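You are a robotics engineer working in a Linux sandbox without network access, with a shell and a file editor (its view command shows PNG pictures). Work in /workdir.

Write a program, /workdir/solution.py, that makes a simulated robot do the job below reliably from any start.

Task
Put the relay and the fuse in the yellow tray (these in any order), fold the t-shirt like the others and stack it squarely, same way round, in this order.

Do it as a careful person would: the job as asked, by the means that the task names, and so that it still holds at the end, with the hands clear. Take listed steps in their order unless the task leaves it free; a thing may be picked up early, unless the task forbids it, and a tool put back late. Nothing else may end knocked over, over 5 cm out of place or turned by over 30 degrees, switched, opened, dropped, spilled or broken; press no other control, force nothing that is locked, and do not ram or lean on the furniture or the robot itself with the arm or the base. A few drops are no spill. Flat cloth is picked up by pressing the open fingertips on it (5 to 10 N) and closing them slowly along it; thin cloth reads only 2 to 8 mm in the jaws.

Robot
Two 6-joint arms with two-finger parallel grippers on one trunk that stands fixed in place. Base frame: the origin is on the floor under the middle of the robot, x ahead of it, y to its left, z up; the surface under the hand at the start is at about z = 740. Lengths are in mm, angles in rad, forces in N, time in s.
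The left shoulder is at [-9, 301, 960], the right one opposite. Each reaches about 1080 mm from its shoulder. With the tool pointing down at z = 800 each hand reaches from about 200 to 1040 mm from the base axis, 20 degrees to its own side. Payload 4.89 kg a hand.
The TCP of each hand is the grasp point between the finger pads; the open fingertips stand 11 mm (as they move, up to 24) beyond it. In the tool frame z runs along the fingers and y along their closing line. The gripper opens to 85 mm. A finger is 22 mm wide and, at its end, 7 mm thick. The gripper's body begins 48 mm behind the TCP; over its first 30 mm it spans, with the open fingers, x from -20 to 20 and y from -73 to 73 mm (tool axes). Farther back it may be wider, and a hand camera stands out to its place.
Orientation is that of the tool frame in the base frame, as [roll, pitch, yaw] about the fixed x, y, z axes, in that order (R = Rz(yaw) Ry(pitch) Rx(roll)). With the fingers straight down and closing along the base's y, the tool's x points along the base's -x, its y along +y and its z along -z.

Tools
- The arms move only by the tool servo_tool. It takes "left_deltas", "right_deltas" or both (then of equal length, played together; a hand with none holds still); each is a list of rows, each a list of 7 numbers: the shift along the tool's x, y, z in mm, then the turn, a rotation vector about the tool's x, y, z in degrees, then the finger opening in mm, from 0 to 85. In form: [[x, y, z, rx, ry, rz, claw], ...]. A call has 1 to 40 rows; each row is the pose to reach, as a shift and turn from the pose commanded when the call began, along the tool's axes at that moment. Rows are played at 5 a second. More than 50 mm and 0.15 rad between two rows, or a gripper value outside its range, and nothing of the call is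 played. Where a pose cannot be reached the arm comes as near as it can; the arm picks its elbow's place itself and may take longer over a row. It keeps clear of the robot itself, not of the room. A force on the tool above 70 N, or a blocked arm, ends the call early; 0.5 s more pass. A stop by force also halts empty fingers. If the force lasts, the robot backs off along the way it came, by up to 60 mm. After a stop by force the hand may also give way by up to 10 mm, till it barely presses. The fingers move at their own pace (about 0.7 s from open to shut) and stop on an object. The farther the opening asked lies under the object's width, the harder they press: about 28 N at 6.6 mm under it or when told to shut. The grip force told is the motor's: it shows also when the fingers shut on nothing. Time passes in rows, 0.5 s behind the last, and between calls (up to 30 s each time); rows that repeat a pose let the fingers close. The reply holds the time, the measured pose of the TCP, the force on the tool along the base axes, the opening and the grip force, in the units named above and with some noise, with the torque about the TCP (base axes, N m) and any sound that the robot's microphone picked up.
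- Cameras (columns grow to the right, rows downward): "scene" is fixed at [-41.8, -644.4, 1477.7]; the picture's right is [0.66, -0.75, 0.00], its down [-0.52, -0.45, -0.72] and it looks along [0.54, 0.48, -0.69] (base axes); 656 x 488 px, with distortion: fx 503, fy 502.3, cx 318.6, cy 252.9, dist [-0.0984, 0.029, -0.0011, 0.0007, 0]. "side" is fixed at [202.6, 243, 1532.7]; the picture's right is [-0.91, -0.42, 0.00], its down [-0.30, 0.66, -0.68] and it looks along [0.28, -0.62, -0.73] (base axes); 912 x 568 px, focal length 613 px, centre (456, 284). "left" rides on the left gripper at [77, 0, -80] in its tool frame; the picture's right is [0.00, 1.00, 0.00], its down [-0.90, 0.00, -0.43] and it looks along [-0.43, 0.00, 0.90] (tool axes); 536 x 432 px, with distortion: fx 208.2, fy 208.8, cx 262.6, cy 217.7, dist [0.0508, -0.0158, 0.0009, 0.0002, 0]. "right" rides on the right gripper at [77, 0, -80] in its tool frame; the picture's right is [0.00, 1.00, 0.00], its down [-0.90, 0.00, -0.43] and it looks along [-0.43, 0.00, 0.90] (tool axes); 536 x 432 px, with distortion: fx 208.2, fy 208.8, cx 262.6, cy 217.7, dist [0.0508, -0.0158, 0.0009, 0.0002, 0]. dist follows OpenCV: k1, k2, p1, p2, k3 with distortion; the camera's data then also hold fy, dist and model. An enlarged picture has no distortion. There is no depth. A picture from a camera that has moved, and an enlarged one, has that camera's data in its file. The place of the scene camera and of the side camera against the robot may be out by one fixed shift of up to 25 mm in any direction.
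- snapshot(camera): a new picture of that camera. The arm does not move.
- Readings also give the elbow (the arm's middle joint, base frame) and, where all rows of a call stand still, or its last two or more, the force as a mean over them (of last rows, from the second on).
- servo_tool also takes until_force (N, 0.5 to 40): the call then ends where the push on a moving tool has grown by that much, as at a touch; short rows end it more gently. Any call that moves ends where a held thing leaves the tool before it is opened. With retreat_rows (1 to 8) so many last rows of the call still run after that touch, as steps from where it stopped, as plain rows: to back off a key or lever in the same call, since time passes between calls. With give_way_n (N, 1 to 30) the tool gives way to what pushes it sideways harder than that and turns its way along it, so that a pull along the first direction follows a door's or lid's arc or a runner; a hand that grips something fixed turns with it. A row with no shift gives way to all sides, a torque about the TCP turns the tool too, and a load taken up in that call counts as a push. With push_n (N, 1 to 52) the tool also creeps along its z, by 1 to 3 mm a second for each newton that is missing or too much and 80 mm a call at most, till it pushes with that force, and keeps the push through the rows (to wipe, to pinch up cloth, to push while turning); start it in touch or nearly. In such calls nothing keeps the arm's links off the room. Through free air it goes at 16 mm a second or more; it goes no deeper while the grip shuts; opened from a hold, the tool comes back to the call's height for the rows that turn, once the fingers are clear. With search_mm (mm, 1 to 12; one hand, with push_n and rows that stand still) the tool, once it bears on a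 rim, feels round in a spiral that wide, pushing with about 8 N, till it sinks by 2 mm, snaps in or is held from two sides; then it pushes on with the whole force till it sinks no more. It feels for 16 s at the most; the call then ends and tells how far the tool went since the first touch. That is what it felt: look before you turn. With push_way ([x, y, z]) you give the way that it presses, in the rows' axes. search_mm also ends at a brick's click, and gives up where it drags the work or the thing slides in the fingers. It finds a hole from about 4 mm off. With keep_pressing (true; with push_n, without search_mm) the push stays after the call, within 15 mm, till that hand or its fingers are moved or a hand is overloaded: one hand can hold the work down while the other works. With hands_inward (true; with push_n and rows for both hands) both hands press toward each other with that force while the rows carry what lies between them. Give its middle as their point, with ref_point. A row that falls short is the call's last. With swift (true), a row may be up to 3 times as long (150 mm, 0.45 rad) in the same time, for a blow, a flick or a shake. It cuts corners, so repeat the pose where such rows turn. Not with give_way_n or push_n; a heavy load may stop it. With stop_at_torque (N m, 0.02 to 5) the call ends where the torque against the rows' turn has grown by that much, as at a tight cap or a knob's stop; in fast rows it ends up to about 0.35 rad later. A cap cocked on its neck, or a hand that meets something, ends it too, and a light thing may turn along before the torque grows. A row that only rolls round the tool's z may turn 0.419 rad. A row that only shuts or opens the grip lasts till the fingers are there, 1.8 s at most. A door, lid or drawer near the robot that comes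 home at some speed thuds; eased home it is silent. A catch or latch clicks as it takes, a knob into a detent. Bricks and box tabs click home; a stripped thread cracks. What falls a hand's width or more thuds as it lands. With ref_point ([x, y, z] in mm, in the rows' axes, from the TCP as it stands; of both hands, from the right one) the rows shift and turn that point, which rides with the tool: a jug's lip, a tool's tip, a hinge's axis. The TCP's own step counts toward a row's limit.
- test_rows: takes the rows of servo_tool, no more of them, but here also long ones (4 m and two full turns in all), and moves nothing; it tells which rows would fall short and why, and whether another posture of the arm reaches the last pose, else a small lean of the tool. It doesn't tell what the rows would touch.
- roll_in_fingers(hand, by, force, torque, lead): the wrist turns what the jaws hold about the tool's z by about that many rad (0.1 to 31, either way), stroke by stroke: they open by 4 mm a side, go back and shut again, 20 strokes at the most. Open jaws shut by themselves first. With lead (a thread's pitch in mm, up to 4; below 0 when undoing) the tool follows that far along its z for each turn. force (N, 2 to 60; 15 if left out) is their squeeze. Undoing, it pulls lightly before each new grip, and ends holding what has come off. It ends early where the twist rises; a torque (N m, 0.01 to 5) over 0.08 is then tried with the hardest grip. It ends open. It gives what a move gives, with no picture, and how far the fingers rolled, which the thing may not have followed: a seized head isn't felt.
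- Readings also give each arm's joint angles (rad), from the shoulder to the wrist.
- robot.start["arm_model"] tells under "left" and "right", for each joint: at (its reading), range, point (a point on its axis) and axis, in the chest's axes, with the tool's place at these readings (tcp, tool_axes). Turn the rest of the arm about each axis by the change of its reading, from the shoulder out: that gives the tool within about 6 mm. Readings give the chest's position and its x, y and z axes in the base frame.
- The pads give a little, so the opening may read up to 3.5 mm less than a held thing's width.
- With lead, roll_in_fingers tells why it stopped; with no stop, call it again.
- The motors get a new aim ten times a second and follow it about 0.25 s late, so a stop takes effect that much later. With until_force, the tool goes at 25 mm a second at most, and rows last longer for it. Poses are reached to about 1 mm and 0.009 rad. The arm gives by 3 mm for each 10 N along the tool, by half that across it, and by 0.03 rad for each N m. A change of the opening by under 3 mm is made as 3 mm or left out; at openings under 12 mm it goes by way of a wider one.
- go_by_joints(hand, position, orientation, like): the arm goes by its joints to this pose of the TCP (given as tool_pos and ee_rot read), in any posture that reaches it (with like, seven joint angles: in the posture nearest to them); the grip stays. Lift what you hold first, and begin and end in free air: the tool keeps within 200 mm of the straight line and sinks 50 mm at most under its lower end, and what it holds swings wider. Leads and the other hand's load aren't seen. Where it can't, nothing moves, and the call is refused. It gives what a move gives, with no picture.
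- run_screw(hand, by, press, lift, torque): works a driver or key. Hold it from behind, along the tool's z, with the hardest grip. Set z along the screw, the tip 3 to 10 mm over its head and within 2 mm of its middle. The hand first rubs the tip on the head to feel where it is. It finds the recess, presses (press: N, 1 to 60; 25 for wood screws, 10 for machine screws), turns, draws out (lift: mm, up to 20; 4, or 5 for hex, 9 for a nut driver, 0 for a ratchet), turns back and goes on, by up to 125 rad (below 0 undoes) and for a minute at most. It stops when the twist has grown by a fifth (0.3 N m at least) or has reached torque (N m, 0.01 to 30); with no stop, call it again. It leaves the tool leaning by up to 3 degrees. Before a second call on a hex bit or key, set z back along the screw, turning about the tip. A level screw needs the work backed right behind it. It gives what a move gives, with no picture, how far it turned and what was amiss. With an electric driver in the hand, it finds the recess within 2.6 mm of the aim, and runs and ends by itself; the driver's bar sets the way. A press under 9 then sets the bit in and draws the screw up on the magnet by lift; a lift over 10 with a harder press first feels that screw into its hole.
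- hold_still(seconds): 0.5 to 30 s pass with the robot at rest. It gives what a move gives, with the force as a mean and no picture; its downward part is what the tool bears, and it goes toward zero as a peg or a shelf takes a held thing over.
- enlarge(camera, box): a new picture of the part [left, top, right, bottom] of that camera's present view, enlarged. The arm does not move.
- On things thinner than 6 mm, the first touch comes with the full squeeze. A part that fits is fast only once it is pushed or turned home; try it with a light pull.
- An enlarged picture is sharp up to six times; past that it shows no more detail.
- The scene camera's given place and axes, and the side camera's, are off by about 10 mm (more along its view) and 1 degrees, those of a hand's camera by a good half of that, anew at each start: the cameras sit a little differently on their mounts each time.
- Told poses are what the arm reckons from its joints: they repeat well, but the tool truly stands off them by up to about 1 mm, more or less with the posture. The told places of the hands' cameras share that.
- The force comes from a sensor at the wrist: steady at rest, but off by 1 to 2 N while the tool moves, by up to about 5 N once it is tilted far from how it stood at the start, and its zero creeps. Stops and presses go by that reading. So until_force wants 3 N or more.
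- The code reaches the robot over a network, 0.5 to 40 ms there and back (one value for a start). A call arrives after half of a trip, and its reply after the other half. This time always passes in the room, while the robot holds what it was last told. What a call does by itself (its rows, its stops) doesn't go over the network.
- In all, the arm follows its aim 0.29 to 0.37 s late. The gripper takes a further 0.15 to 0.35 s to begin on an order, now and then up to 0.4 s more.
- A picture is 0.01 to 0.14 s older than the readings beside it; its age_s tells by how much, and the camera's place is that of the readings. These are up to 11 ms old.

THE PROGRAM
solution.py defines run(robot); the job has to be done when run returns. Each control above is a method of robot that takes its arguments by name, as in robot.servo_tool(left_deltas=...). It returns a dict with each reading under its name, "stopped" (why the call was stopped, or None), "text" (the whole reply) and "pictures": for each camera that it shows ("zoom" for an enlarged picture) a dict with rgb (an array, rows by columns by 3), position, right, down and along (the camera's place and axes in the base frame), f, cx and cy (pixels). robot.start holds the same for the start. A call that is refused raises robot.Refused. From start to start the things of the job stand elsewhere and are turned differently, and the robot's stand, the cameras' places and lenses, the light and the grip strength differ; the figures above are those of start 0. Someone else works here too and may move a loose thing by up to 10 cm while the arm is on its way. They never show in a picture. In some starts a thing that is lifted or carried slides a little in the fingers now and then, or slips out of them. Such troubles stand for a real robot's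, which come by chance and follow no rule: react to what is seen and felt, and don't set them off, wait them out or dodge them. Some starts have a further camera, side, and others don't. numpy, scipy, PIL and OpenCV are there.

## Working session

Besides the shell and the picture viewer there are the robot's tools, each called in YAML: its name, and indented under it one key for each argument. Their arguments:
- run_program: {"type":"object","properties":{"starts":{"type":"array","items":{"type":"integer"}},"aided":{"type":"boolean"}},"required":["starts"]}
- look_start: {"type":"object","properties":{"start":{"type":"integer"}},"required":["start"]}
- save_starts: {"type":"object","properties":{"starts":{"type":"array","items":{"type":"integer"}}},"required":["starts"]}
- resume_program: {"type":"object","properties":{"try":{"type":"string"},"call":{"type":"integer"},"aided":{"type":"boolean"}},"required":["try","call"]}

Start 0 reads:
clock: 0.0
left_tool_pos: [560.3, -25.3, 1050.3]
left_ee_rot: [-3.141, 0.0, -3.141]
left_contact_force: [0.0, 0.0, 0.0]
left_moment: [0.0, 0.0, 0.0]
left_finger_gap: 85.3
left_grip_force: 0.0
left_joint angles: [0.527, 0.408, 0.0, 1.311, 1.719, 1.571, 0.527]
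left_elbow: [202.1, 329.1, 1349.6]
right_tool_pos: [502.0, -564.6, 1117.3]
right_ee_rot: [-3.142, 0.002, 3.142]
right_contact_force: [0.0, 0.0, 0.0]
right_moment: [0.0, 0.0, 0.0]
right_finger_gap: 85.3
right_grip_force: 0.0
right_joint angles: [-0.609, -0.11, 0.0, 1.74, 1.632, 1.571, -0.609]
right_elbow: [26.0, -388.0, 1382.0]
chest position: [-0.1, 0.1, 960.0]
chest axes: [[1.0, 0.0004, 0.0], [-0.0004, 1.0, 0.0], [0.0, 0.0, 1.0]]
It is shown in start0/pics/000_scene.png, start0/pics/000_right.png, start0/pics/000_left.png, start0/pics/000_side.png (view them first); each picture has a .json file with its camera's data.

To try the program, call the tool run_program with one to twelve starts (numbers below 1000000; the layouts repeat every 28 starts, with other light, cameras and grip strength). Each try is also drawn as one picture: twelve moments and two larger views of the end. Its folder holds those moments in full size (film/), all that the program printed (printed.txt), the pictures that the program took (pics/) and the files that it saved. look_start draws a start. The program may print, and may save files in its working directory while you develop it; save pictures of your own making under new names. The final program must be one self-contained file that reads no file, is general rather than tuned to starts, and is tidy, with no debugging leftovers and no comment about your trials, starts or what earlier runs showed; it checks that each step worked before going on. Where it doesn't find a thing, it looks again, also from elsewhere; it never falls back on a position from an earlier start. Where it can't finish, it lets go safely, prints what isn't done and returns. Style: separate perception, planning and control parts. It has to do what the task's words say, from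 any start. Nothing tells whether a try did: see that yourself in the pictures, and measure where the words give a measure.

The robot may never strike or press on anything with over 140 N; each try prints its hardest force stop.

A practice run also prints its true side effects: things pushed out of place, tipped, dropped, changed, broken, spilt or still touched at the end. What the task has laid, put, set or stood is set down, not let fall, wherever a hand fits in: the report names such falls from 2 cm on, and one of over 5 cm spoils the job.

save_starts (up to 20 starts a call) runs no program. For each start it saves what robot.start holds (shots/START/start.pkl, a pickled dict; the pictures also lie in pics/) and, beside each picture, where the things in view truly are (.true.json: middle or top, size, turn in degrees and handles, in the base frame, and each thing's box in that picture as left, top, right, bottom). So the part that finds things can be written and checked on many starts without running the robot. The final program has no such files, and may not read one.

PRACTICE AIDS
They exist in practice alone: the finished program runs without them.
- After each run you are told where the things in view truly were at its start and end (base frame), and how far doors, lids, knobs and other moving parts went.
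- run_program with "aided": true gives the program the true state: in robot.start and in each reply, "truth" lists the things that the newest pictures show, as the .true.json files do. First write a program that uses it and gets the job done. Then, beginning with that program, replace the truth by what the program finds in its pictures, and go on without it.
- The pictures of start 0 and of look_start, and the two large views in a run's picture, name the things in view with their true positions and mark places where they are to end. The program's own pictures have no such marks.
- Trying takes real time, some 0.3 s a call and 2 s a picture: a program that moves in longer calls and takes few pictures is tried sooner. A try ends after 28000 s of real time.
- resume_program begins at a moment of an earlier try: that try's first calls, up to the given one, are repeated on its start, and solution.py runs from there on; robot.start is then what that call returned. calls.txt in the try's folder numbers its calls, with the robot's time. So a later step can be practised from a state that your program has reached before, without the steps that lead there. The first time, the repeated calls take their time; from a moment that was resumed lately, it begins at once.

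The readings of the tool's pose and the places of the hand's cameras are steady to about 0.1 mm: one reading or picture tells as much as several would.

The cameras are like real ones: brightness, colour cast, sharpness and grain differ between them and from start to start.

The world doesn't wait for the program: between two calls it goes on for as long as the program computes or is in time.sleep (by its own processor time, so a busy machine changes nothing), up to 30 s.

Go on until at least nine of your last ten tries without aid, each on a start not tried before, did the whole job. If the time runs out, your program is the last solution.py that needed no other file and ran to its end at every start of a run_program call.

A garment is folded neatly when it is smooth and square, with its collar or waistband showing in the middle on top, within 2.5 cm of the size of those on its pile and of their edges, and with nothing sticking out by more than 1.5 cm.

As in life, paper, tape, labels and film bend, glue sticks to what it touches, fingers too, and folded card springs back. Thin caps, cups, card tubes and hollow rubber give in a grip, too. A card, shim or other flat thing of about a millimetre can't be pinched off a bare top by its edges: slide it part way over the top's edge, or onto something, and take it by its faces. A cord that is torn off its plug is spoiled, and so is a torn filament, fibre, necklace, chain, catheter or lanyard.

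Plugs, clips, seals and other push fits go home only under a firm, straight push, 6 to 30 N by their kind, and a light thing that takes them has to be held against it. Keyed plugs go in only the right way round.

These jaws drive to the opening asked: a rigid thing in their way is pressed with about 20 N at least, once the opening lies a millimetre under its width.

```bash
cd /workdir; ls -laR . | head -60; nproc; free -g; python3 -c "import numpy, scipy, cv2, PIL; print(numpy.__version__, scipy.__version__, cv2.__version__, PIL.__version__)"; python3 --version
```

```text
.:
total 16
drwxr-xr-x  4 agent agent 4096 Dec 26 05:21 .
drwxr-xr-x 22 root  root  4096 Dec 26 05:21 ..
drwxr-xr-x  2 agent agent 4096 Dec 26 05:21 pics
drwxr-xr-x  3 agent agent 4096 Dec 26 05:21 start0

./pics:
total 8
drwxr-xr-x 2 agent agent 4096 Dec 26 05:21 .
drwxr-xr-x 4 agent agent 4096 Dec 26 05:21 ..

./start0:
total 12
drwxr-xr-x 3 agent agent 4096 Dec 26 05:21 .
drwxr-xr-x 4 agent agent 4096 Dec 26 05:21 ..
drwxr-xr-x 2 agent agent 4096 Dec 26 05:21 pics

./start0/pics:
total 1728
drwxr-xr-x 2 agent agent   4096 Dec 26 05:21 .
drwxr-xr-x 3 agent agent   4096 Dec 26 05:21 ..
-rw-r--r-- 1 agent agent    273 Jan  1  1970 000_left.json
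-rw-r--r-- 1 agent agent 351200 Jan  1  1970 000_left.png
-rw-r--r-- 1 agent agent    272 Jan  1  1970 000_right.json
-rw-r--r-- 1 agent agent 320022 Jan  1  1970 000_right.png
-rw-r--r-- 1 agent agent    273 Jan  1  1970 000_scene.json
-rw-r--r-- 1 agent agent 441093 Jan  1  1970 000_scene.png
-rw-r--r-- 1 agent agent    194 Jan  1  1970 000_side.json
-rw-r--r-- 1 agent agent 625249 Jan  1  1970 000_side.png
2
               total        used        free      shared  buff/cache   available
Mem:               3           0           3           0           0           3
Swap:              0           0           0
2.3.5 1.16.1 4.12.0 12.3.0
Python 3.13.15
```

View /workdir/start0/pics/000_scene.png

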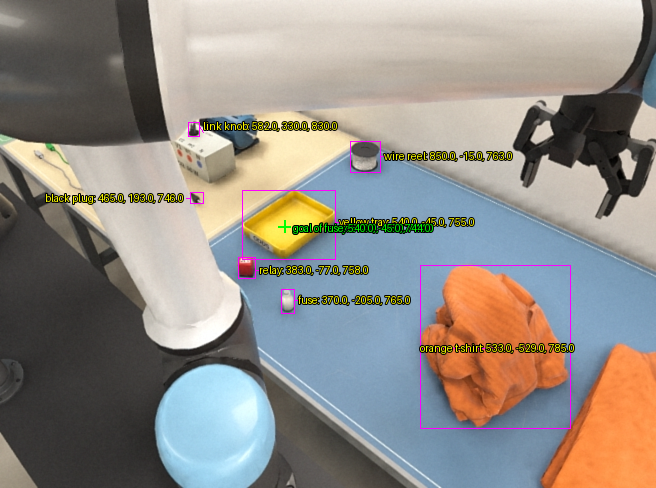

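View /workdir/start0/pics/000_side.png

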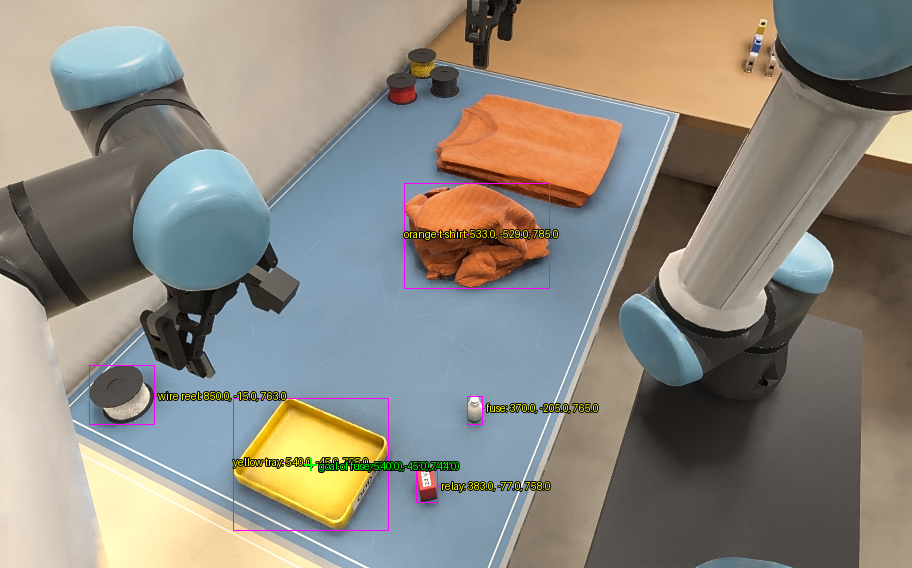

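View /workdir/start0/pics/000_left.png

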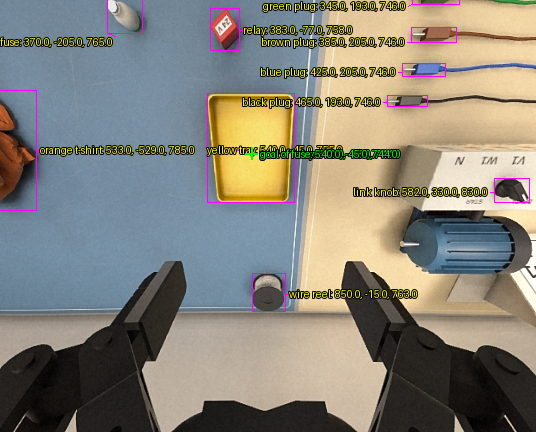

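View /workdir/start0/pics/000_right.png

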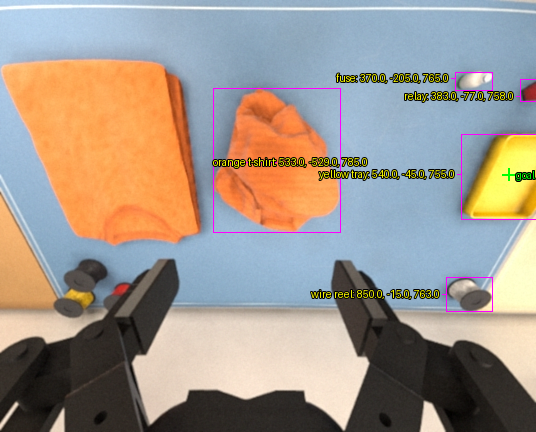

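save_starts:
  starts: [0,1,2,3,4,5,6,7,8,9,10,11,12,13,14,15,16,17,18,19]

```text
shots/0: start.pkl, pics/000_scene.true.json, pics/000_right.true.json, pics/000_left.true.json, pics/000_side.true.json
shots/1: start.pkl, pics/000_scene.true.json, pics/000_right.true.json, pics/000_left.true.json, pics/000_side.true.json
shots/2: start.pkl, pics/000_scene.true.json, pics/000_right.true.json, pics/000_left.true.json, pics/000_side.true.json
shots/3: start.pkl, pics/000_scene.true.json, pics/000_right.true.json, pics/000_left.true.json, pics/000_side.true.json
shots/4: start.pkl, pics/000_scene.true.json, pics/000_right.true.json, pics/000_left.true.json, pics/000_side.true.json
shots/5: start.pkl, pics/000_scene.true.json, pics/000_right.true.json, pics/000_left.true.json, pics/000_side.true.json
shots/6: start.pkl, pics/000_scene.true.json, pics/000_right.true.json, pics/000_left.true.json, pics/000_side.true.json
shots/7: start.pkl, pics/000_scene.true.json, pics/000_right.true.json, pics/000_left.true.json, pics/000_side.true.json
shots/8: start.pkl, pics/000_scene.true.json, pics/000_right.true.json, pics/000_left.true.json, pics/000_side.true.json
shots/9: start.pkl, pics/000_scene.true.json, pics/000_right.true.json, pics/000_left.true.json, pics/000_side.true.json
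shots/10: start.pkl, pics/000_scene.true.json, pics/000_right.true.json, pics/000_left.true.json, pics/000_side.true.json
shots/11: start.pkl, pics/000_scene.true.json, pics/000_right.true.json, pics/000_left.true.json, pics/000_side.true.json
shots/12: start.pkl, pics/000_scene.true.json, pics/000_right.true.json, pics/000_left.true.json, pics/000_side.true.json
shots/13: start.pkl, pics/000_scene.true.json, pics/000_right.true.json, pics/000_left.true.json, pics/000_side.true.json
shots/14: start.pkl, pics/000_scene.true.json, pics/000_right.true.json, pics/000_left.true.json, pics/000_side.true.json
shots/15: start.pkl, pics/000_scene.true.json, pics/000_right.true.json, pics/000_left.true.json, pics/000_side.true.json
shots/16: start.pkl, pics/000_scene.true.json, pics/000_right.true.json, pics/000_left.true.json, pics/000_side.true.json
shots/17: start.pkl, pics/000_scene.true.json, pics/000_right.true.json, pics/000_left.true.json, pics/000_side.true.json
shots/18: start.pkl, pics/000_scene.true.json, pics/000_right.true.json, pics/000_left.true.json, pics/000_side.true.json
shots/19: start.pkl, pics/000_scene.true.json, pics/000_right.true.json, pics/000_left.true.json, pics/000_side.true.json
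```

```bash
cd /workdir; cat start0/pics/*.json
```

```text
{"position": [482.6, -24.6, 1131.6], "right": [-0.0002, 1.0, -0.0017], "down": [0.9028, 0.0009, 0.4301], "along": [0.4301, -0.0016, -0.9028], "f": 208.2, "cx": 262.6, "cy": 217.7, "fy": 208.8, "dist": [0.0508, -0.0158, 0.0009, 0.0002, 0], "model": "radial", "age_s": 0.049}{"position": [425.0, -564.3, 1197.9], "right": [-0.0005, 1.0, -0.0026], "down": [0.902, 0.0015, 0.4319], "along": [0.4319, -0.0021, -0.902], "f": 208.2, "cx": 262.6, "cy": 217.7, "fy": 208.8, "dist": [0.0508, -0.0158, 0.0009, 0.0002, 0], "model": "radial", "age_s": 0.053}{"position": [-41.8, -644.4, 1477.7], "right": [0.6587, -0.7524, 0.0], "down": [-0.519, -0.4544, -0.7239], "along": [0.5447, 0.4769, -0.6899], "f": 503.0, "cx": 318.6, "cy": 252.9, "fy": 502.3, "dist": [-0.0984, 0.029, -0.0011, 0.0007, 0], "model": "radial", "age_s": 0.07}{"position": [202.6, 243.0, 1532.7], "right": [-0.909, -0.4169, 0.0], "down": [-0.3048, 0.6646, -0.6821], "along": [0.2844, -0.62, -0.7312], "f": 613.0, "cx": 456.0, "cy": 284.0, "age_s": 0.077}
```

save_starts:
  starts: [20,21,22,23,24,25,26,27]

```text
shots/20: start.pkl, pics/000_scene.true.json, pics/000_right.true.json, pics/000_left.true.json, pics/000_side.true.json
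shots/21: start.pkl, pics/000_scene.true.json, pics/000_right.true.json, pics/000_left.true.json, pics/000_side.true.json
shots/22: start.pkl, pics/000_scene.true.json, pics/000_right.true.json, pics/000_left.true.json, pics/000_side.true.json
shots/23: start.pkl, pics/000_scene.true.json, pics/000_right.true.json, pics/000_left.true.json, pics/000_side.true.json
shots/24: start.pkl, pics/000_scene.true.json, pics/000_right.true.json, pics/000_left.true.json, pics/000_side.true.json
shots/25: start.pkl, pics/000_scene.true.json, pics/000_right.true.json, pics/000_left.true.json, pics/000_side.true.json
shots/26: start.pkl, pics/000_scene.true.json, pics/000_right.true.json, pics/000_left.true.json, pics/000_side.true.json
shots/27: start.pkl, pics/000_scene.true.json, pics/000_right.true.json, pics/000_left.true.json, pics/000_side.true.json
```

```bash
cd /workdir; ls shots/0 shots/0/pics; cat shots/0/pics/000_side.true.json; echo; python3 -c "
import pickle
d=pickle.load(open('shots/0/start.pkl','rb'))
for k,v in d.items():
    if k=='pictures':
        for c,p in v.items(): print(c,{a:(b.shape if a=='rgb' else b) for a,b in p.items()})
    else: print(k,v)
"
```

```text
shots/0:
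pics
start.pkl

shots/0/pics:
000_left.json
000_left.png
000_left.true.json
000_right.json
000_right.png
000_right.true.json
000_scene.json
000_scene.png
000_scene.true.json
000_side.json
000_side.png
000_side.true.json
{"time_s": 0.0, "things": [{"name": "relay", "centre": [383.0, -77.0, 758.0], "size": [28.0, 22.0, 36.0], "yaw": -53.0, "tilt": 0, "foot_top_z": [740.0, 776.0], "box": [416, 468, 437, 502]}, {"name": "yellow tray", "top": [540.0, -45.0, 744.0], "size": [120.0, 160.0], "yaw": -90.0}, {"name": "fuse", "centre": [370.0, -205.0, 765.0], "size": [22.0, 22.0, 50.0], "yaw": -26.0, "tilt": 0, "foot_top_z": [740.0, 790.0], "box": [467, 396, 482, 424]}, {"name": "orange t-shirt", "centre": [533.0, -529.0, 785.0], "corners": [[378.0, -569.0, 742.0], [573.0, -670.0, 741.0], [629.0, -492.0, 830.0], [478.0, -433.0, 741.0]], "top_z": 873.0, "own_corners": [[536.0, -517.0, 795.0], [447.0, -535.0, 741.0], [512.0, -513.0, 741.0], [527.0, -654.0, 741.0]], "lies_open": 0.13, "neck": [526.0, -567.0, 744.0], "box": [404, 183, 549, 288]}, {"name": "yellow tray", "centre": [540.0, -45.0, 755.0], "size": [130.0, 170.0, 30.0], "yaw": -90.0, "tilt": 0, "foot_top_z": [740.0, 770.0], "box": [233, 398, 388, 530]}, {"name": "black plug", "centre": [465.0, 193.0, 746.0], "size": [13.0, 13.0, 48.0], "yaw": -90.0, "tilt": 90, "foot_top_z": [740.0, 753.0]}, {"name": "wire reel", "centre": [850.0, -15.0, 763.0], "size": [72.0, 72.0, 46.0], "yaw": -90.0, "tilt": 0, "foot_top_z": [740.0, 786.0], "box": [89, 365, 154, 424]}, {"name": "blue plug", "centre": [425.0, 205.0, 746.0], "size": [13.0, 13.0, 48.0], "yaw": -90.0, "tilt": 90, "foot_top_z": [740.0, 753.0]}, {"name": "link knob", "centre": [582.0, 330.0, 830.0], "handles": [[582.0, 330.0, 835.0]], "moves": "turns", "axis": [0.0, 0.0, -1.0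], "pivot": [582.0, 330.0, 820.0], "now": -45.0, "shut_open": [-45.0, 45.0]}, {"name": "brown plug", "centre": [385.0, 205.0, 746.0], "size": [13.0, 13.0, 48.0], "yaw": -90.0, "tilt": 90, "foot_top_z": [740.0, 753.0]}, {"name": "green plug", "centre": [345.0, 193.0, 746.0], "size": [13.0, 13.0, 48.0], "yaw": -90.0, "tilt": 90, "foot_top_z": [740.0, 753.0]}]}
stopped None
text clock: 0.0
left_tool_pos: [560.3, -25.3, 1050.3]
left_ee_rot: [-3.141, 0.0, -3.141]
left_contact_force: [0.0, 0.0, 0.0]
left_moment: [0.0, 0.0, 0.0]
left_finger_gap: 85.3
left_grip_force: 0.0
left_joint angles: [0.527, 0.408, 0.0, 1.311, 1.719, 1.571, 0.527]
left_elbow: [202.1, 329.1, 1349.6]
right_tool_pos: [502.0, -564.6, 1117.3]
right_ee_rot: [-3.142, 0.002, 3.142]
right_contact_force: [0.0, 0.0, 0.0]
right_moment: [0.0, 0.0, 0.0]
right_finger_gap: 85.3
right_grip_force: 0.0
right_joint angles: [-0.609, -0.11, 0.0, 1.74, 1.632, 1.571, -0.609]
right_elbow: [26.0, -388.0, 1382.0]
chest position: [-0.1, 0.1, 960.0]
chest axes: [[1.0, 0.0004, 0.0], [-0.0004, 1.0, 0.0], [0.0, 0.0, 1.0]]
clock 0.0
left_tool_pos [560.3, -25.3, 1050.3]
left_ee_rot [-3.141, 0.0, -3.141]
left_contact_force [0.0, 0.0, 0.0]
left_moment [0.0, 0.0, 0.0]
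left_finger_gap 85.3
left_grip_force 0.0
left_joint angles [0.527, 0.408, 0.0, 1.311, 1.719, 1.571, 0.527]
left_elbow [202.1, 329.1, 1349.6]
right_tool_pos [502.0, -564.6, 1117.3]
right_ee_rot [-3.142, 0.002, 3.142]
right_contact_force [0.0, 0.0, 0.0]
right_moment [0.0, 0.0, 0.0]
right_finger_gap 85.3
right_grip_force 0.0
right_joint angles [-0.609, -0.11, 0.0, 1.74, 1.632, 1.571, -0.609]
right_elbow [26.0, -388.0, 1382.0]
chest position [-0.1, 0.1, 960.0]
chest axes [[1.0, 0.0004, 0.0], [-0.0004, 1.0, 0.0], [0.0, 0.0, 1.0]]
scene {'position': array([ -41.8, -644.4, 1477.7]), 'right': array([ 0.6587, -0.7524,  0.    ]), 'down': array([-0.519 , -0.4544, -0.7239]), 'along': array([ 0.5447,  0.4769, -0.6899]), 'f': 503.0, 'cx': 318.6, 'cy': 252.9, 'fy': 502.3, 'dist': array([-0.0984,  0.029 , -0.0011,  0.0007,  0.    ]), 'model': 'radial', 'age_s': 0.07, 'rgb': (488, 656, 3)}
right {'position': array([ 425. , -564.3, 1197.9]), 'right': array([-5.0e-04,  1.0e+00, -2.6e-03]), 'down': array([0.902 , 0.0015, 0.4319]), 'along': array([ 0.4319, -0.0021, -0.902 ]), 'f': 208.2, 'cx': 262.6, 'cy': 217.7, 'fy': 208.8, 'dist': array([ 0.0508, -0.0158,  0.0009,  0.0002,  0.    ]), 'model': 'radial', 'age_s': 0.053, 'rgb': (432, 536, 3)}
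left {'position': array([ 482.6,  -24.6, 1131.6]), 'right': array([-2.0e-04,  1.0e+00, -1.7e-03]), 'down': array([9.028e-01, 9.000e-04, 4.301e-01]), 'along': array([ 0.4301, -0.0016, -0.9028]), 'f': 208.2, 'cx': 262.6, 'cy': 217.7, 'fy': 208.8, 'dist': array([ 0.0508, -0.0158,  0.0009,  0.0002,  0.    ]), 'model': 'radial', 'age_s': 0.049, 'rgb': (432, 536, 3)}
side {'position': array([ 202.6,  243. , 1532.7]), 'right': array([-0.909 , -0.4169,  0.    ]), 'down': array([-0.3048,  0.6646, -0.6821]), 'along': array([ 0.2844, -0.62  , -0.7312]), 'f': 613.0, 'cx': 456.0, 'cy': 284.0, 'age_s': 0.077, 'rgb': (568, 912, 3)}
arm_model {'left': {'at': [0.52657, 0.40788, 0.0, 1.31074, 1.71863, 1.57097, 0.52674], 'range': [[-2.96706, 2.96706], [-1.65806, 1.95477], [0.0, 0.0], [0.03491, 2.86234], [-1.15192, 4.76475], [-2.96706, 2.96706], [-3.05433, 3.05433]], 'point': [[60.0, 420.0, 0.0], [-9.4, 300.7, 0.0], [-9.4, 300.7, 0.0], [202.2, 329.2, 390.1], [537.4, 134.4, 332.4], [473.6, 24.6, 332.4], [560.1, -25.7, 232.4]], 'axis': [[0.0, 0.0, -1.0], [0.5026, 0.8645, 0.0], [0.0, 0.0, 0.0], [0.5026, 0.8645, 0.0], [-0.5026, -0.8645, 0.0], [0.8645, -0.5026, -0.0001], [-0.0001, -0.0003, 1.0]], 'slides': [False, False, False, False, False, False, False], 'tcp': [560.1, -25.6, 90.3], 'tool_axes': [[-1.0, -0.0001, -0.0001], [-0.0001, 1.0, 0.0003], [0.0001, 0.0003, -1.0]]}, 'right': {'at': [-0.60982, -0.10961, 0.0, 1.73974, 1.63223, 1.56992, -0.60964], 'range': [[-2.96706, 2.96706], [-1.65806, 1.95477], [0.0, 0.0], [0.03491, 2.86234], [-1.15192, 4.76475], [-2.96706, 2.96706], [-3.05433, 3.05433]], 'point': [[60.0, -420.0, 0.0], [139.0, -306.9, 0.0], [139.0, -306.9, 0.0], [25.9, -387.7, 422.4], [346.7, -611.7, 399.2], [419.4, -507.6, 399.2], [501.6, -564.9, 299.4]], 'axis': [[0.0, 0.0, 1.0], [0.5727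, 0.8198, 0.0], [0.0, 0.0, 0.0], [0.5727, 0.8198, 0.0], [-0.5727, -0.8198, 0.0], [-0.8198, 0.5727, -0.0021], [0.0022, -0.0005, -1.0]], 'slides': [False, False, False, False, False, False, False], 'tcp': [501.9, -565.0, 157.4], 'tool_axes': [[-1.0, 0.0001, -0.0022], [0.0001, 1.0, -0.0005], [0.0022, -0.0005, -1.0]]}}
```

```bash
cd /workdir; mkdir -p dev view; cat > dev/mont.py <<'E'
import sys, cv2, numpy as np
def mont(files, cols, out, w=None, labels=None):
    ims=[]
    for i,f in enumerate(files):
        im=cv2.imread(f) if isinstance(f,str) else f
        if im is None: im=np.zeros((100,100,3),np.uint8)
        if w: im=cv2.resize(im,(w,int(im.shape[0]*w/im.shape[1])),interpolation=cv2.INTER_AREA)
        im=im.copy()
        lab=labels[i] if labels else (f[-28:] if isinstance(f,str) else str(i))
        cv2.putText(im,lab,(3,14),cv2.FONT_HERSHEY_SIMPLEX,0.45,(0,0,0),3)
        cv2.putText(im,lab,(3,14),cv2.FONT_HERSHEY_SIMPLEX,0.45,(0,255,255),1)
        ims.append(im)
    H=max(i.shape[0] for i in ims);W=max(i.shape[1] for i in ims)
    rows=(len(ims)+cols-1)//cols
    M=np.zeros((rows*H,cols*W,3),np.uint8)
    for k,im in enumerate(ims):
        r,c=divmod(k,cols);M[r*H:r*H+im.shape[0],c*W:c*W+im.shape[1]]=im
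    cv2.imwrite(out,M)
if __name__=='__main__':
    mont(sys.argv[4:],int(sys.argv[1]),sys.argv[3],int(sys.argv[2]) or None)
E
python3 dev/mont.py 4 480 view/a.jpg $(for i in $(seq 0 15); do echo shots/$i/pics/000_side.png; done)
python3 dev/mont.py 4 480 view/b.jpg $(for i in $(seq 16 27); do echo shots/$i/pics/000_side.png; done)
python3 - <<'E'
import json,pickle,glob,numpy as np
for s in range(28):
    d=pickle.load(open(f'shots/{s}/start.pkl','rb'))
    T={}
    for f in glob.glob(f'shots/{s}/pics/*.true.json'):
        for t in json.load(open(f))['things']:
            T.setdefault(t['name'],{}).update(t)
    print(s,'L',d['left_tool_pos'],'R',d['right_tool_pos'],'scene',d['pictures']['scene']['position'],'side',d['pictures'].get('side',{}).get('position'), 'chest', d['chest position'])
    print('    ',' | '.join(f"{n} {[int(x) for x in t.get('centre',[])]} {[int(x) for x in t.get('size',[])]} y{t.get('yaw')} t{t.get('tilt')} {t.get('lies_open','')}" for n,t in T.items() if 'plug' not in n and 'knob' not in n))
E
```

```text
0 L [560.3, -25.3, 1050.3] R [502.0, -564.6, 1117.3] scene [ -41.8 -644.4 1477.7] side [ 202.6  243.  1532.7] chest [-0.1, 0.1, 960.0]
     relay [383, -77, 758] [28, 22, 36] y-53.0 t0  | yellow tray [540, -45, 755] [130, 170, 30] y-90.0 t0  | fuse [370, -205, 765] [22, 22, 50] y-26.0 t0  | orange t-shirt [533, -529, 785] [] yNone tNone 0.13 | wire reel [850, -15, 763] [72, 72, 46] y-90.0 t0 
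1 L [383.3, -61.7, 1113.3] R [479.7, -558.1, 1068.1] scene [ 719.   127.  1549.2] side [ 178.4 -878.3 1356.1] chest [0.0, 0.0, 960.0]
     relay [390, -70, 758] [28, 22, 36] y150.0 t0  | yellow tray [540, -45, 755] [130, 170, 30] y-90.0 t0  | fuse [502, -245, 765] [22, 22, 50] y-29.0 t0  | orange t-shirt [562, -547, 785] [] yNone tNone 0.13 | folded orange t-shirt [490, -885, 769] [286, 372, 20] y-95.0 t0 
2 L [638.1, 226.2, 1049.0] R [556.0, -228.6, 1063.5] scene [ 931.  -923.1 1496.4] side [ 893.2  574.9 1423.8] chest [-0.0, -0.0, 960.1]
     relay [602, 146, 758] [28, 22, 36] y168.0 t0  | yellow tray [790, 205, 755] [130, 170, 30] y-90.0 t0  | fuse [657, -46, 765] [22, 22, 50] y-28.0 t0  | orange t-shirt [885, -199, 785] [] yNone tNone 0.13
3 L [505.5, 243.5, 1078.8] R [566.6, -197.4, 1068.6] scene [1052.3 -442.7 1445.4] side [ 531.3  661.9 1447.6] chest [-0.0, -0.1, 960.1]
     relay [652, 81, 758] [28, 22, 36] y-57.0 t0  | yellow tray [] [120, 160] y-90.0 tNone  | fuse [642, 184, 765] [22, 22, 50] y-98.0 t0  | orange t-shirt [956, -98, 785] [] yNone tNone 0.13
4 L [546.2, 124.2, 1056.3] R [603.5, -276.3, 1097.4] scene [ 834.9  421.2 1423.6] side [ 345.8 -649.2 1424.3] chest [-0.1, -0.1, 960.0]
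     relay [396, 43, 758] [28, 22, 36] y-90.0 t0  | yellow tray [481, 185, 755] [130, 170, 30] y95.0 t0  | fuse [353, -103, 765] [22, 22, 50] y104.0 t0  | orange t-shirt [611, -171, 785] [] yNone tNone 0.13
5 L [545.7, 516.7, 1119.1] R [551.1, -104.0, 1058.2] scene [ 770.2  -79.5 1622.9] side [ 679.3  781.7 1426.9] chest [-0.2, 0.1, 959.9]
     relay [418, 399, 758] [28, 22, 36] y98.0 t0  | yellow tray [] [120, 160] y46.0 tNone  | fuse [263, 252, 765] [22, 22, 50] y157.0 t0  | orange t-shirt [618, -68, 785] [] yNone tNone 0.13
6 L [530.4, 181.2, 1099.3] R [518.7, -212.7, 1115.6] scene [ 139.5  718.8 1336.5] side [ 426.8 -686.4 1334. ] chest [-0.1, 0.1, 959.9]
     relay [239, 64, 758] [28, 22, 36] y-3.0 t0  | yellow tray [490, 205, 755] [130, 170, 30] y-90.0 t0  | fuse [478, 36, 765] [22, 22, 50] y-135.0 t0  | orange t-shirt [570, -234, 785] [] yNone tNone 0.13 | wire reel [800, 235, 763] [72, 72, 46] y-90.0 t0 
7 L [591.3, 173.8, 1120.9] R [671.6, -291.1, 1042.6] scene [ 955.9 -144.3 1564.8] side [ 928.7  523.4 1843.6] chest [-0.1, 0.2, 959.9]
     relay [476, 233, 758] [28, 22, 36] y-109.0 t0  | yellow tray [690, 205, 755] [130, 170, 30] y-90.0 t0  | fuse [518, -92, 765] [22, 22, 50] y-135.0 t0  | orange t-shirt [754, -235, 785] [] yNone tNone 0.13 | folded orange t-shirt [684, -633, 749] [286, 372, 20] y-94.0 t0 
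8 L [514.1, 580.9, 1062.4] R [473.8, 24.4, 1104.6] scene [ 863.1  592.  1551.7] side [ 823.1 -153.4 1503.1] chest [-0.2, 0.0, 960.0]
     relay [580, 264, 758] [28, 22, 36] y-17.0 t0  | yellow tray [550, 429, 755] [130, 170, 30] y88.0 t0  | fuse [433, 370, 765] [22, 22, 50] y85.0 t0  | orange t-shirt [746, 93, 785] [] yNone tNone 0.13
9 L [596.8, 213.5, 1059.8] R [629.8, -242.4, 1037.8] scene [ 836.8 -601.5 1387.9] side [1006.1  849.7 1589.6] chest [0.1, -0.1, 959.9]
     relay [662, -80, 758] [28, 22, 36] y82.0 t0  | yellow tray [745, 166, 755] [130, 170, 30] y6.0 t0  | fuse [596, 100, 765] [22, 22, 50] y51.0 t0  | orange t-shirt [826, -227, 785] [] yNone tNone 0.13
10 L [471.6, -49.9, 1111.2] R [431.7, -556.9, 1076.7] scene [ 914.9  212.8 1453.8] side [ 815.1 -906.8 1452.1] chest [0.0, 0.0, 959.9]
     relay [434, -175, 758] [28, 22, 36] y-73.0 t0  | yellow tray [690, -195, 755] [130, 170, 30] y-90.0 t0  | fuse [575, -114, 765] [22, 22, 50] y175.0 t0  | orange t-shirt [752, -612, 785] [] yNone tNone 0.13
11 L [468.6, -72.6, 1047.6] R [499.4, -524.5, 1020.3] scene [ 985.6 -811.8 1546.4] side [ 1.0376e+03 -1.3000e+00  1.5466e+03] chest [-0.0, 0.1, 960.0]
     relay [727, -333, 758] [28, 22, 36] y-29.0 t0  | yellow tray [] [120, 160] y-90.0 tNone  | fuse [557, -388, 765] [22, 22, 50] y175.0 t0  | orange t-shirt [860, -689, 785] [] yNone tNone 0.13
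12 L [648.5, 322.9, 1035.5] R [637.9, -259.3, 1074.2] scene [ 949.3  453.5 1501. ] side [1032.6 -316.9 1493.5] chest [0.3, 0.0, 960.0]
     relay [581, 163, 758] [28, 22, 36] y116.0 t0  | yellow tray [790, 255, 755] [130, 170, 30] y-90.0 t0  | fuse [651, 127, 765] [22, 22, 50] y-135.0 t0  | orange t-shirt [878, -174, 785] [] yNone tNone 0.13 | folded orange t-shirt [754, -543, 749] [286, 372, 20] y-108.0 t0 
13 L [565.3, 285.1, 1020.6] R [539.4, -151.9, 1067.5] scene [ 954.6 -318.7 1521.4] side [ 905.7  684.3 1523.7] chest [-0.0, -0.1, 960.1]
     relay [636, 82, 758] [28, 22, 36] y-123.0 t0  | yellow tray [607, 403, 755] [130, 170, 30] y-173.0 t0  | fuse [776, 85, 765] [22, 22, 50] y151.0 t0  | orange t-shirt [840, -154, 785] [] yNone tNone 0.13
14 L [679.5, 236.9, 1048.5] R [615.6, -215.1, 1035.1] scene [ 799.9 -515.3 1412. ] side [ 823.9  671.2 1413.8] chest [0.1, 0.0, 960.0]
     relay [697, 131, 758] [28, 22, 36] y111.0 t0  | yellow tray [556, 292, 755] [130, 170, 30] y-61.0 t0  | fuse [632, -24, 765] [22, 22, 50] y-115.0 t0  | orange t-shirt [833, -137, 785] [] yNone tNone 0.13 | folded orange t-shirt [676, -558, 749] [286, 372, 20] y-93.0 t0 
15 L [635.2, 131.8, 1042.1] R [614.2, -401.7, 1075.9] scene [ 234.2 -799.5 1404.6] side [  133.2 -1412.3  1824.4] chest [0.1, -0.0, 960.0]
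     relay [281, 80, 758] [28, 22, 36] y-112.0 t0  | yellow tray [490, 105, 755] [130, 170, 30] y-90.0 t0  | fuse [427, -60, 765] [22, 22, 50] y65.0 t0  | orange t-shirt [493, -345, 785] [] yNone tNone 0.13 | wire reel [800, 135, 763] [72, 72, 46] y-90.0 t0 
16 L [714.6, 295.8, 1017.5] R [624.6, -314.3, 1035.5] scene [ 869.3 -455.  1476.6] side [ 964.9  763.4 1633.5] chest [0.0, 0.1, 960.1]
     relay [523, 38, 758] [28, 22, 36] y123.0 t0  | yellow tray [690, 205, 755] [130, 170, 30] y-90.0 t0  | fuse [539, 212, 765] [22, 22, 50] y28.0 t0  | orange t-shirt [716, -181, 785] [] yNone tNone 0.13 | wire reel [1000, 235, 763] [72, 72, 46] y-90.0 t0  | folded orange t-shirt [644, -676, 769] [286, 372, 20] y-83.0 t0 
17 L [600.9, 252.7, 1120.9] R [663.6, -253.3, 1063.8] scene [ 958.6 -310.8 1516.3] side [ 768.   775.3 1773.2] chest [-0.1, 0.1, 960.0]
     relay [505, 166, 758] [28, 22, 36] y-178.0 t0  | yellow tray [740, 255, 755] [130, 170, 30] y-90.0 t0  | fuse [623, 175, 765] [22, 22, 50] y59.0 t0  | orange t-shirt [727, -170, 785] [] yNone tNone 0.13
18 L [626.5, 283.0, 1098.6] R [539.1, -268.8, 1059.2] scene [ 861.8  233.1 1580.5] side [  78.2 -377.4 1585.6] chest [-0.1, -0.1, 959.8]
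     relay [377, 116, 758] [28, 22, 36] y152.0 t0  | yellow tray [590, 205, 755] [130, 170, 30] y-90.0 t0  | fuse [448, 91, 765] [22, 22, 50] y22.0 t0  | orange t-shirt [687, -250, 785] [] yNone tNone 0.13 | wire reel [900, 235, 763] [72, 72, 46] y-90.0 t0 
19 L [633.0, 495.2, 1062.4] R [547.5, -118.6, 1100.9] scene [ 875.1  578.1 1594.4] side [ 808.9 -309.5 1591.3] chest [-0.0, -0.0, 960.1]
     relay [563, 332, 758] [28, 22, 36] y32.0 t0  | yellow tray [690, 305, 755] [130, 170, 30] y-90.0 t0  | fuse [677, 178, 765] [22, 22, 50] y-88.0 t0  | orange t-shirt [779, -174, 785] [] yNone tNone 0.13
20 L [599.5, 312.2, 1086.0] R [535.2, -167.7, 1107.2] scene [ 397.2  720.4 1378.5] side [ 288.8 -656.9 1380.2] chest [0.0, -0.0, 959.9]
     relay [368, 305, 758] [28, 22, 36] y129.0 t0  | yellow tray [490, 205, 755] [130, 170, 30] y-90.0 t0  | fuse [331, 95, 765] [22, 22, 50] y166.0 t0  | orange t-shirt [530, -185, 785] [] yNone tNone 0.13 | wire reel [800, 235, 763] [72, 72, 46] y-90.0 t0 
21 L [510.4, 231.9, 1084.4] R [537.3, -293.7, 1029.8] scene [ 890.7 -626.3 1311.9] side [ 900.3  595.  1310.6] chest [0.0, 0.1, 960.2]
     relay [732, 38, 758] [28, 22, 36] y92.0 t0  | yellow tray [790, 205, 755] [130, 170, 30] y-90.0 t0  | fuse [668, 19, 765] [22, 22, 50] y-101.0 t0  | orange t-shirt [849, -161, 785] [] yNone tNone 0.13
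22 L [634.9, 249.3, 1089.1] R [544.9, -132.5, 1115.4] scene [ 319.7  690.7 1417.1] side [ 363.  -581.8 1417.4] chest [-0.1, 0.0, 960.1]
     relay [290, 170, 758] [28, 22, 36] y12.0 t0  | yellow tray [540, 255, 755] [130, 170, 30] y-90.0 t0  | fuse [391, 82, 765] [22, 22, 50] y89.0 t0  | orange t-shirt [590, -113, 785] [] yNone tNone 0.13 | wire reel [850, 285, 763] [72, 72, 46] y-90.0 t0 
23 L [505.7, 242.0, 1019.8] R [620.6, -192.2, 1054.5] scene [ 868.6  425.6 1515.2] side [ 817.8 -559.2 1381. ] chest [0.1, 0.2, 960.0]
     relay [523, 120, 758] [28, 22, 36] y56.0 t0  | yellow tray [690, 205, 755] [130, 170, 30] y-90.0 t0  | fuse [532, 270, 765] [22, 22, 50] y-138.0 t0  | orange t-shirt [697, -220, 785] [] yNone tNone 0.13
24 L [652.3, 240.7, 1045.3] R [538.0, -156.2, 1124.9] scene [ 302.7  710.2 1347.6] side [  393.6 -1029.5  1520.9] chest [-0.0, -0.0, 960.0]
     relay [269, 185, 758] [28, 22, 36] y-145.0 t0  | yellow tray [490, 205, 755] [130, 170, 30] y-90.0 t0  | fuse [319, 136, 765] [22, 22, 50] y-176.0 t0  | orange t-shirt [588, -281, 785] [] yNone tNone 0.13 | wire reel [800, 235, 763] [72, 72, 46] y-90.0 t0 
25 L [590.0, 117.7, 1107.5] R [651.5, -378.2, 1044.8] scene [  209.1 -1019.5  1686.6] side [-133.  -441.1 1550.7] chest [-0.1, 0.0, 959.9]
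     relay [273, 162, 758] [28, 22, 36] y-4.0 t0  | yellow tray [490, 105, 755] [130, 170, 30] y-90.0 t0  | fuse [395, -23, 765] [22, 22, 50] y79.0 t0  | orange t-shirt [517, -272, 785] [] yNone tNone 0.13 | wire reel [800, 135, 763] [72, 72, 46] y-90.0 t0 
26 L [604.3, 405.7, 1083.0] R [553.6, -86.5, 1082.3] scene [ 280.1  771.2 1460.6] side [ 251.5 1116.3 2172.8] chest [-0.0, -0.0, 960.0]
     relay [424, 200, 758] [28, 22, 36] y-42.0 t0  | yellow tray [490, 305, 755] [130, 170, 30] y-90.0 t0  | fuse [280, 318, 765] [22, 22, 50] y89.0 t0  | orange t-shirt [561, -129, 785] [] yNone tNone 0.13 | wire reel [800, 335, 763] [72, 72, 46] y-90.0 t0 
27 L [573.3, 194.1, 1034.8] R [629.1, -307.7, 1029.1] scene [ 972.8  241.7 1570.2] side [ 812.1 -436.5 1576.2] chest [0.0, -0.0, 959.9]
     relay [556, -41, 758] [28, 22, 36] y178.0 t0  | yellow tray [580, 179, 755] [130, 170, 30] y-5.0 t0  | fuse [702, -49, 765] [22, 22, 50] y-139.0 t0  | orange t-shirt [798, -227, 785] [] yNone tNone 0.13
```

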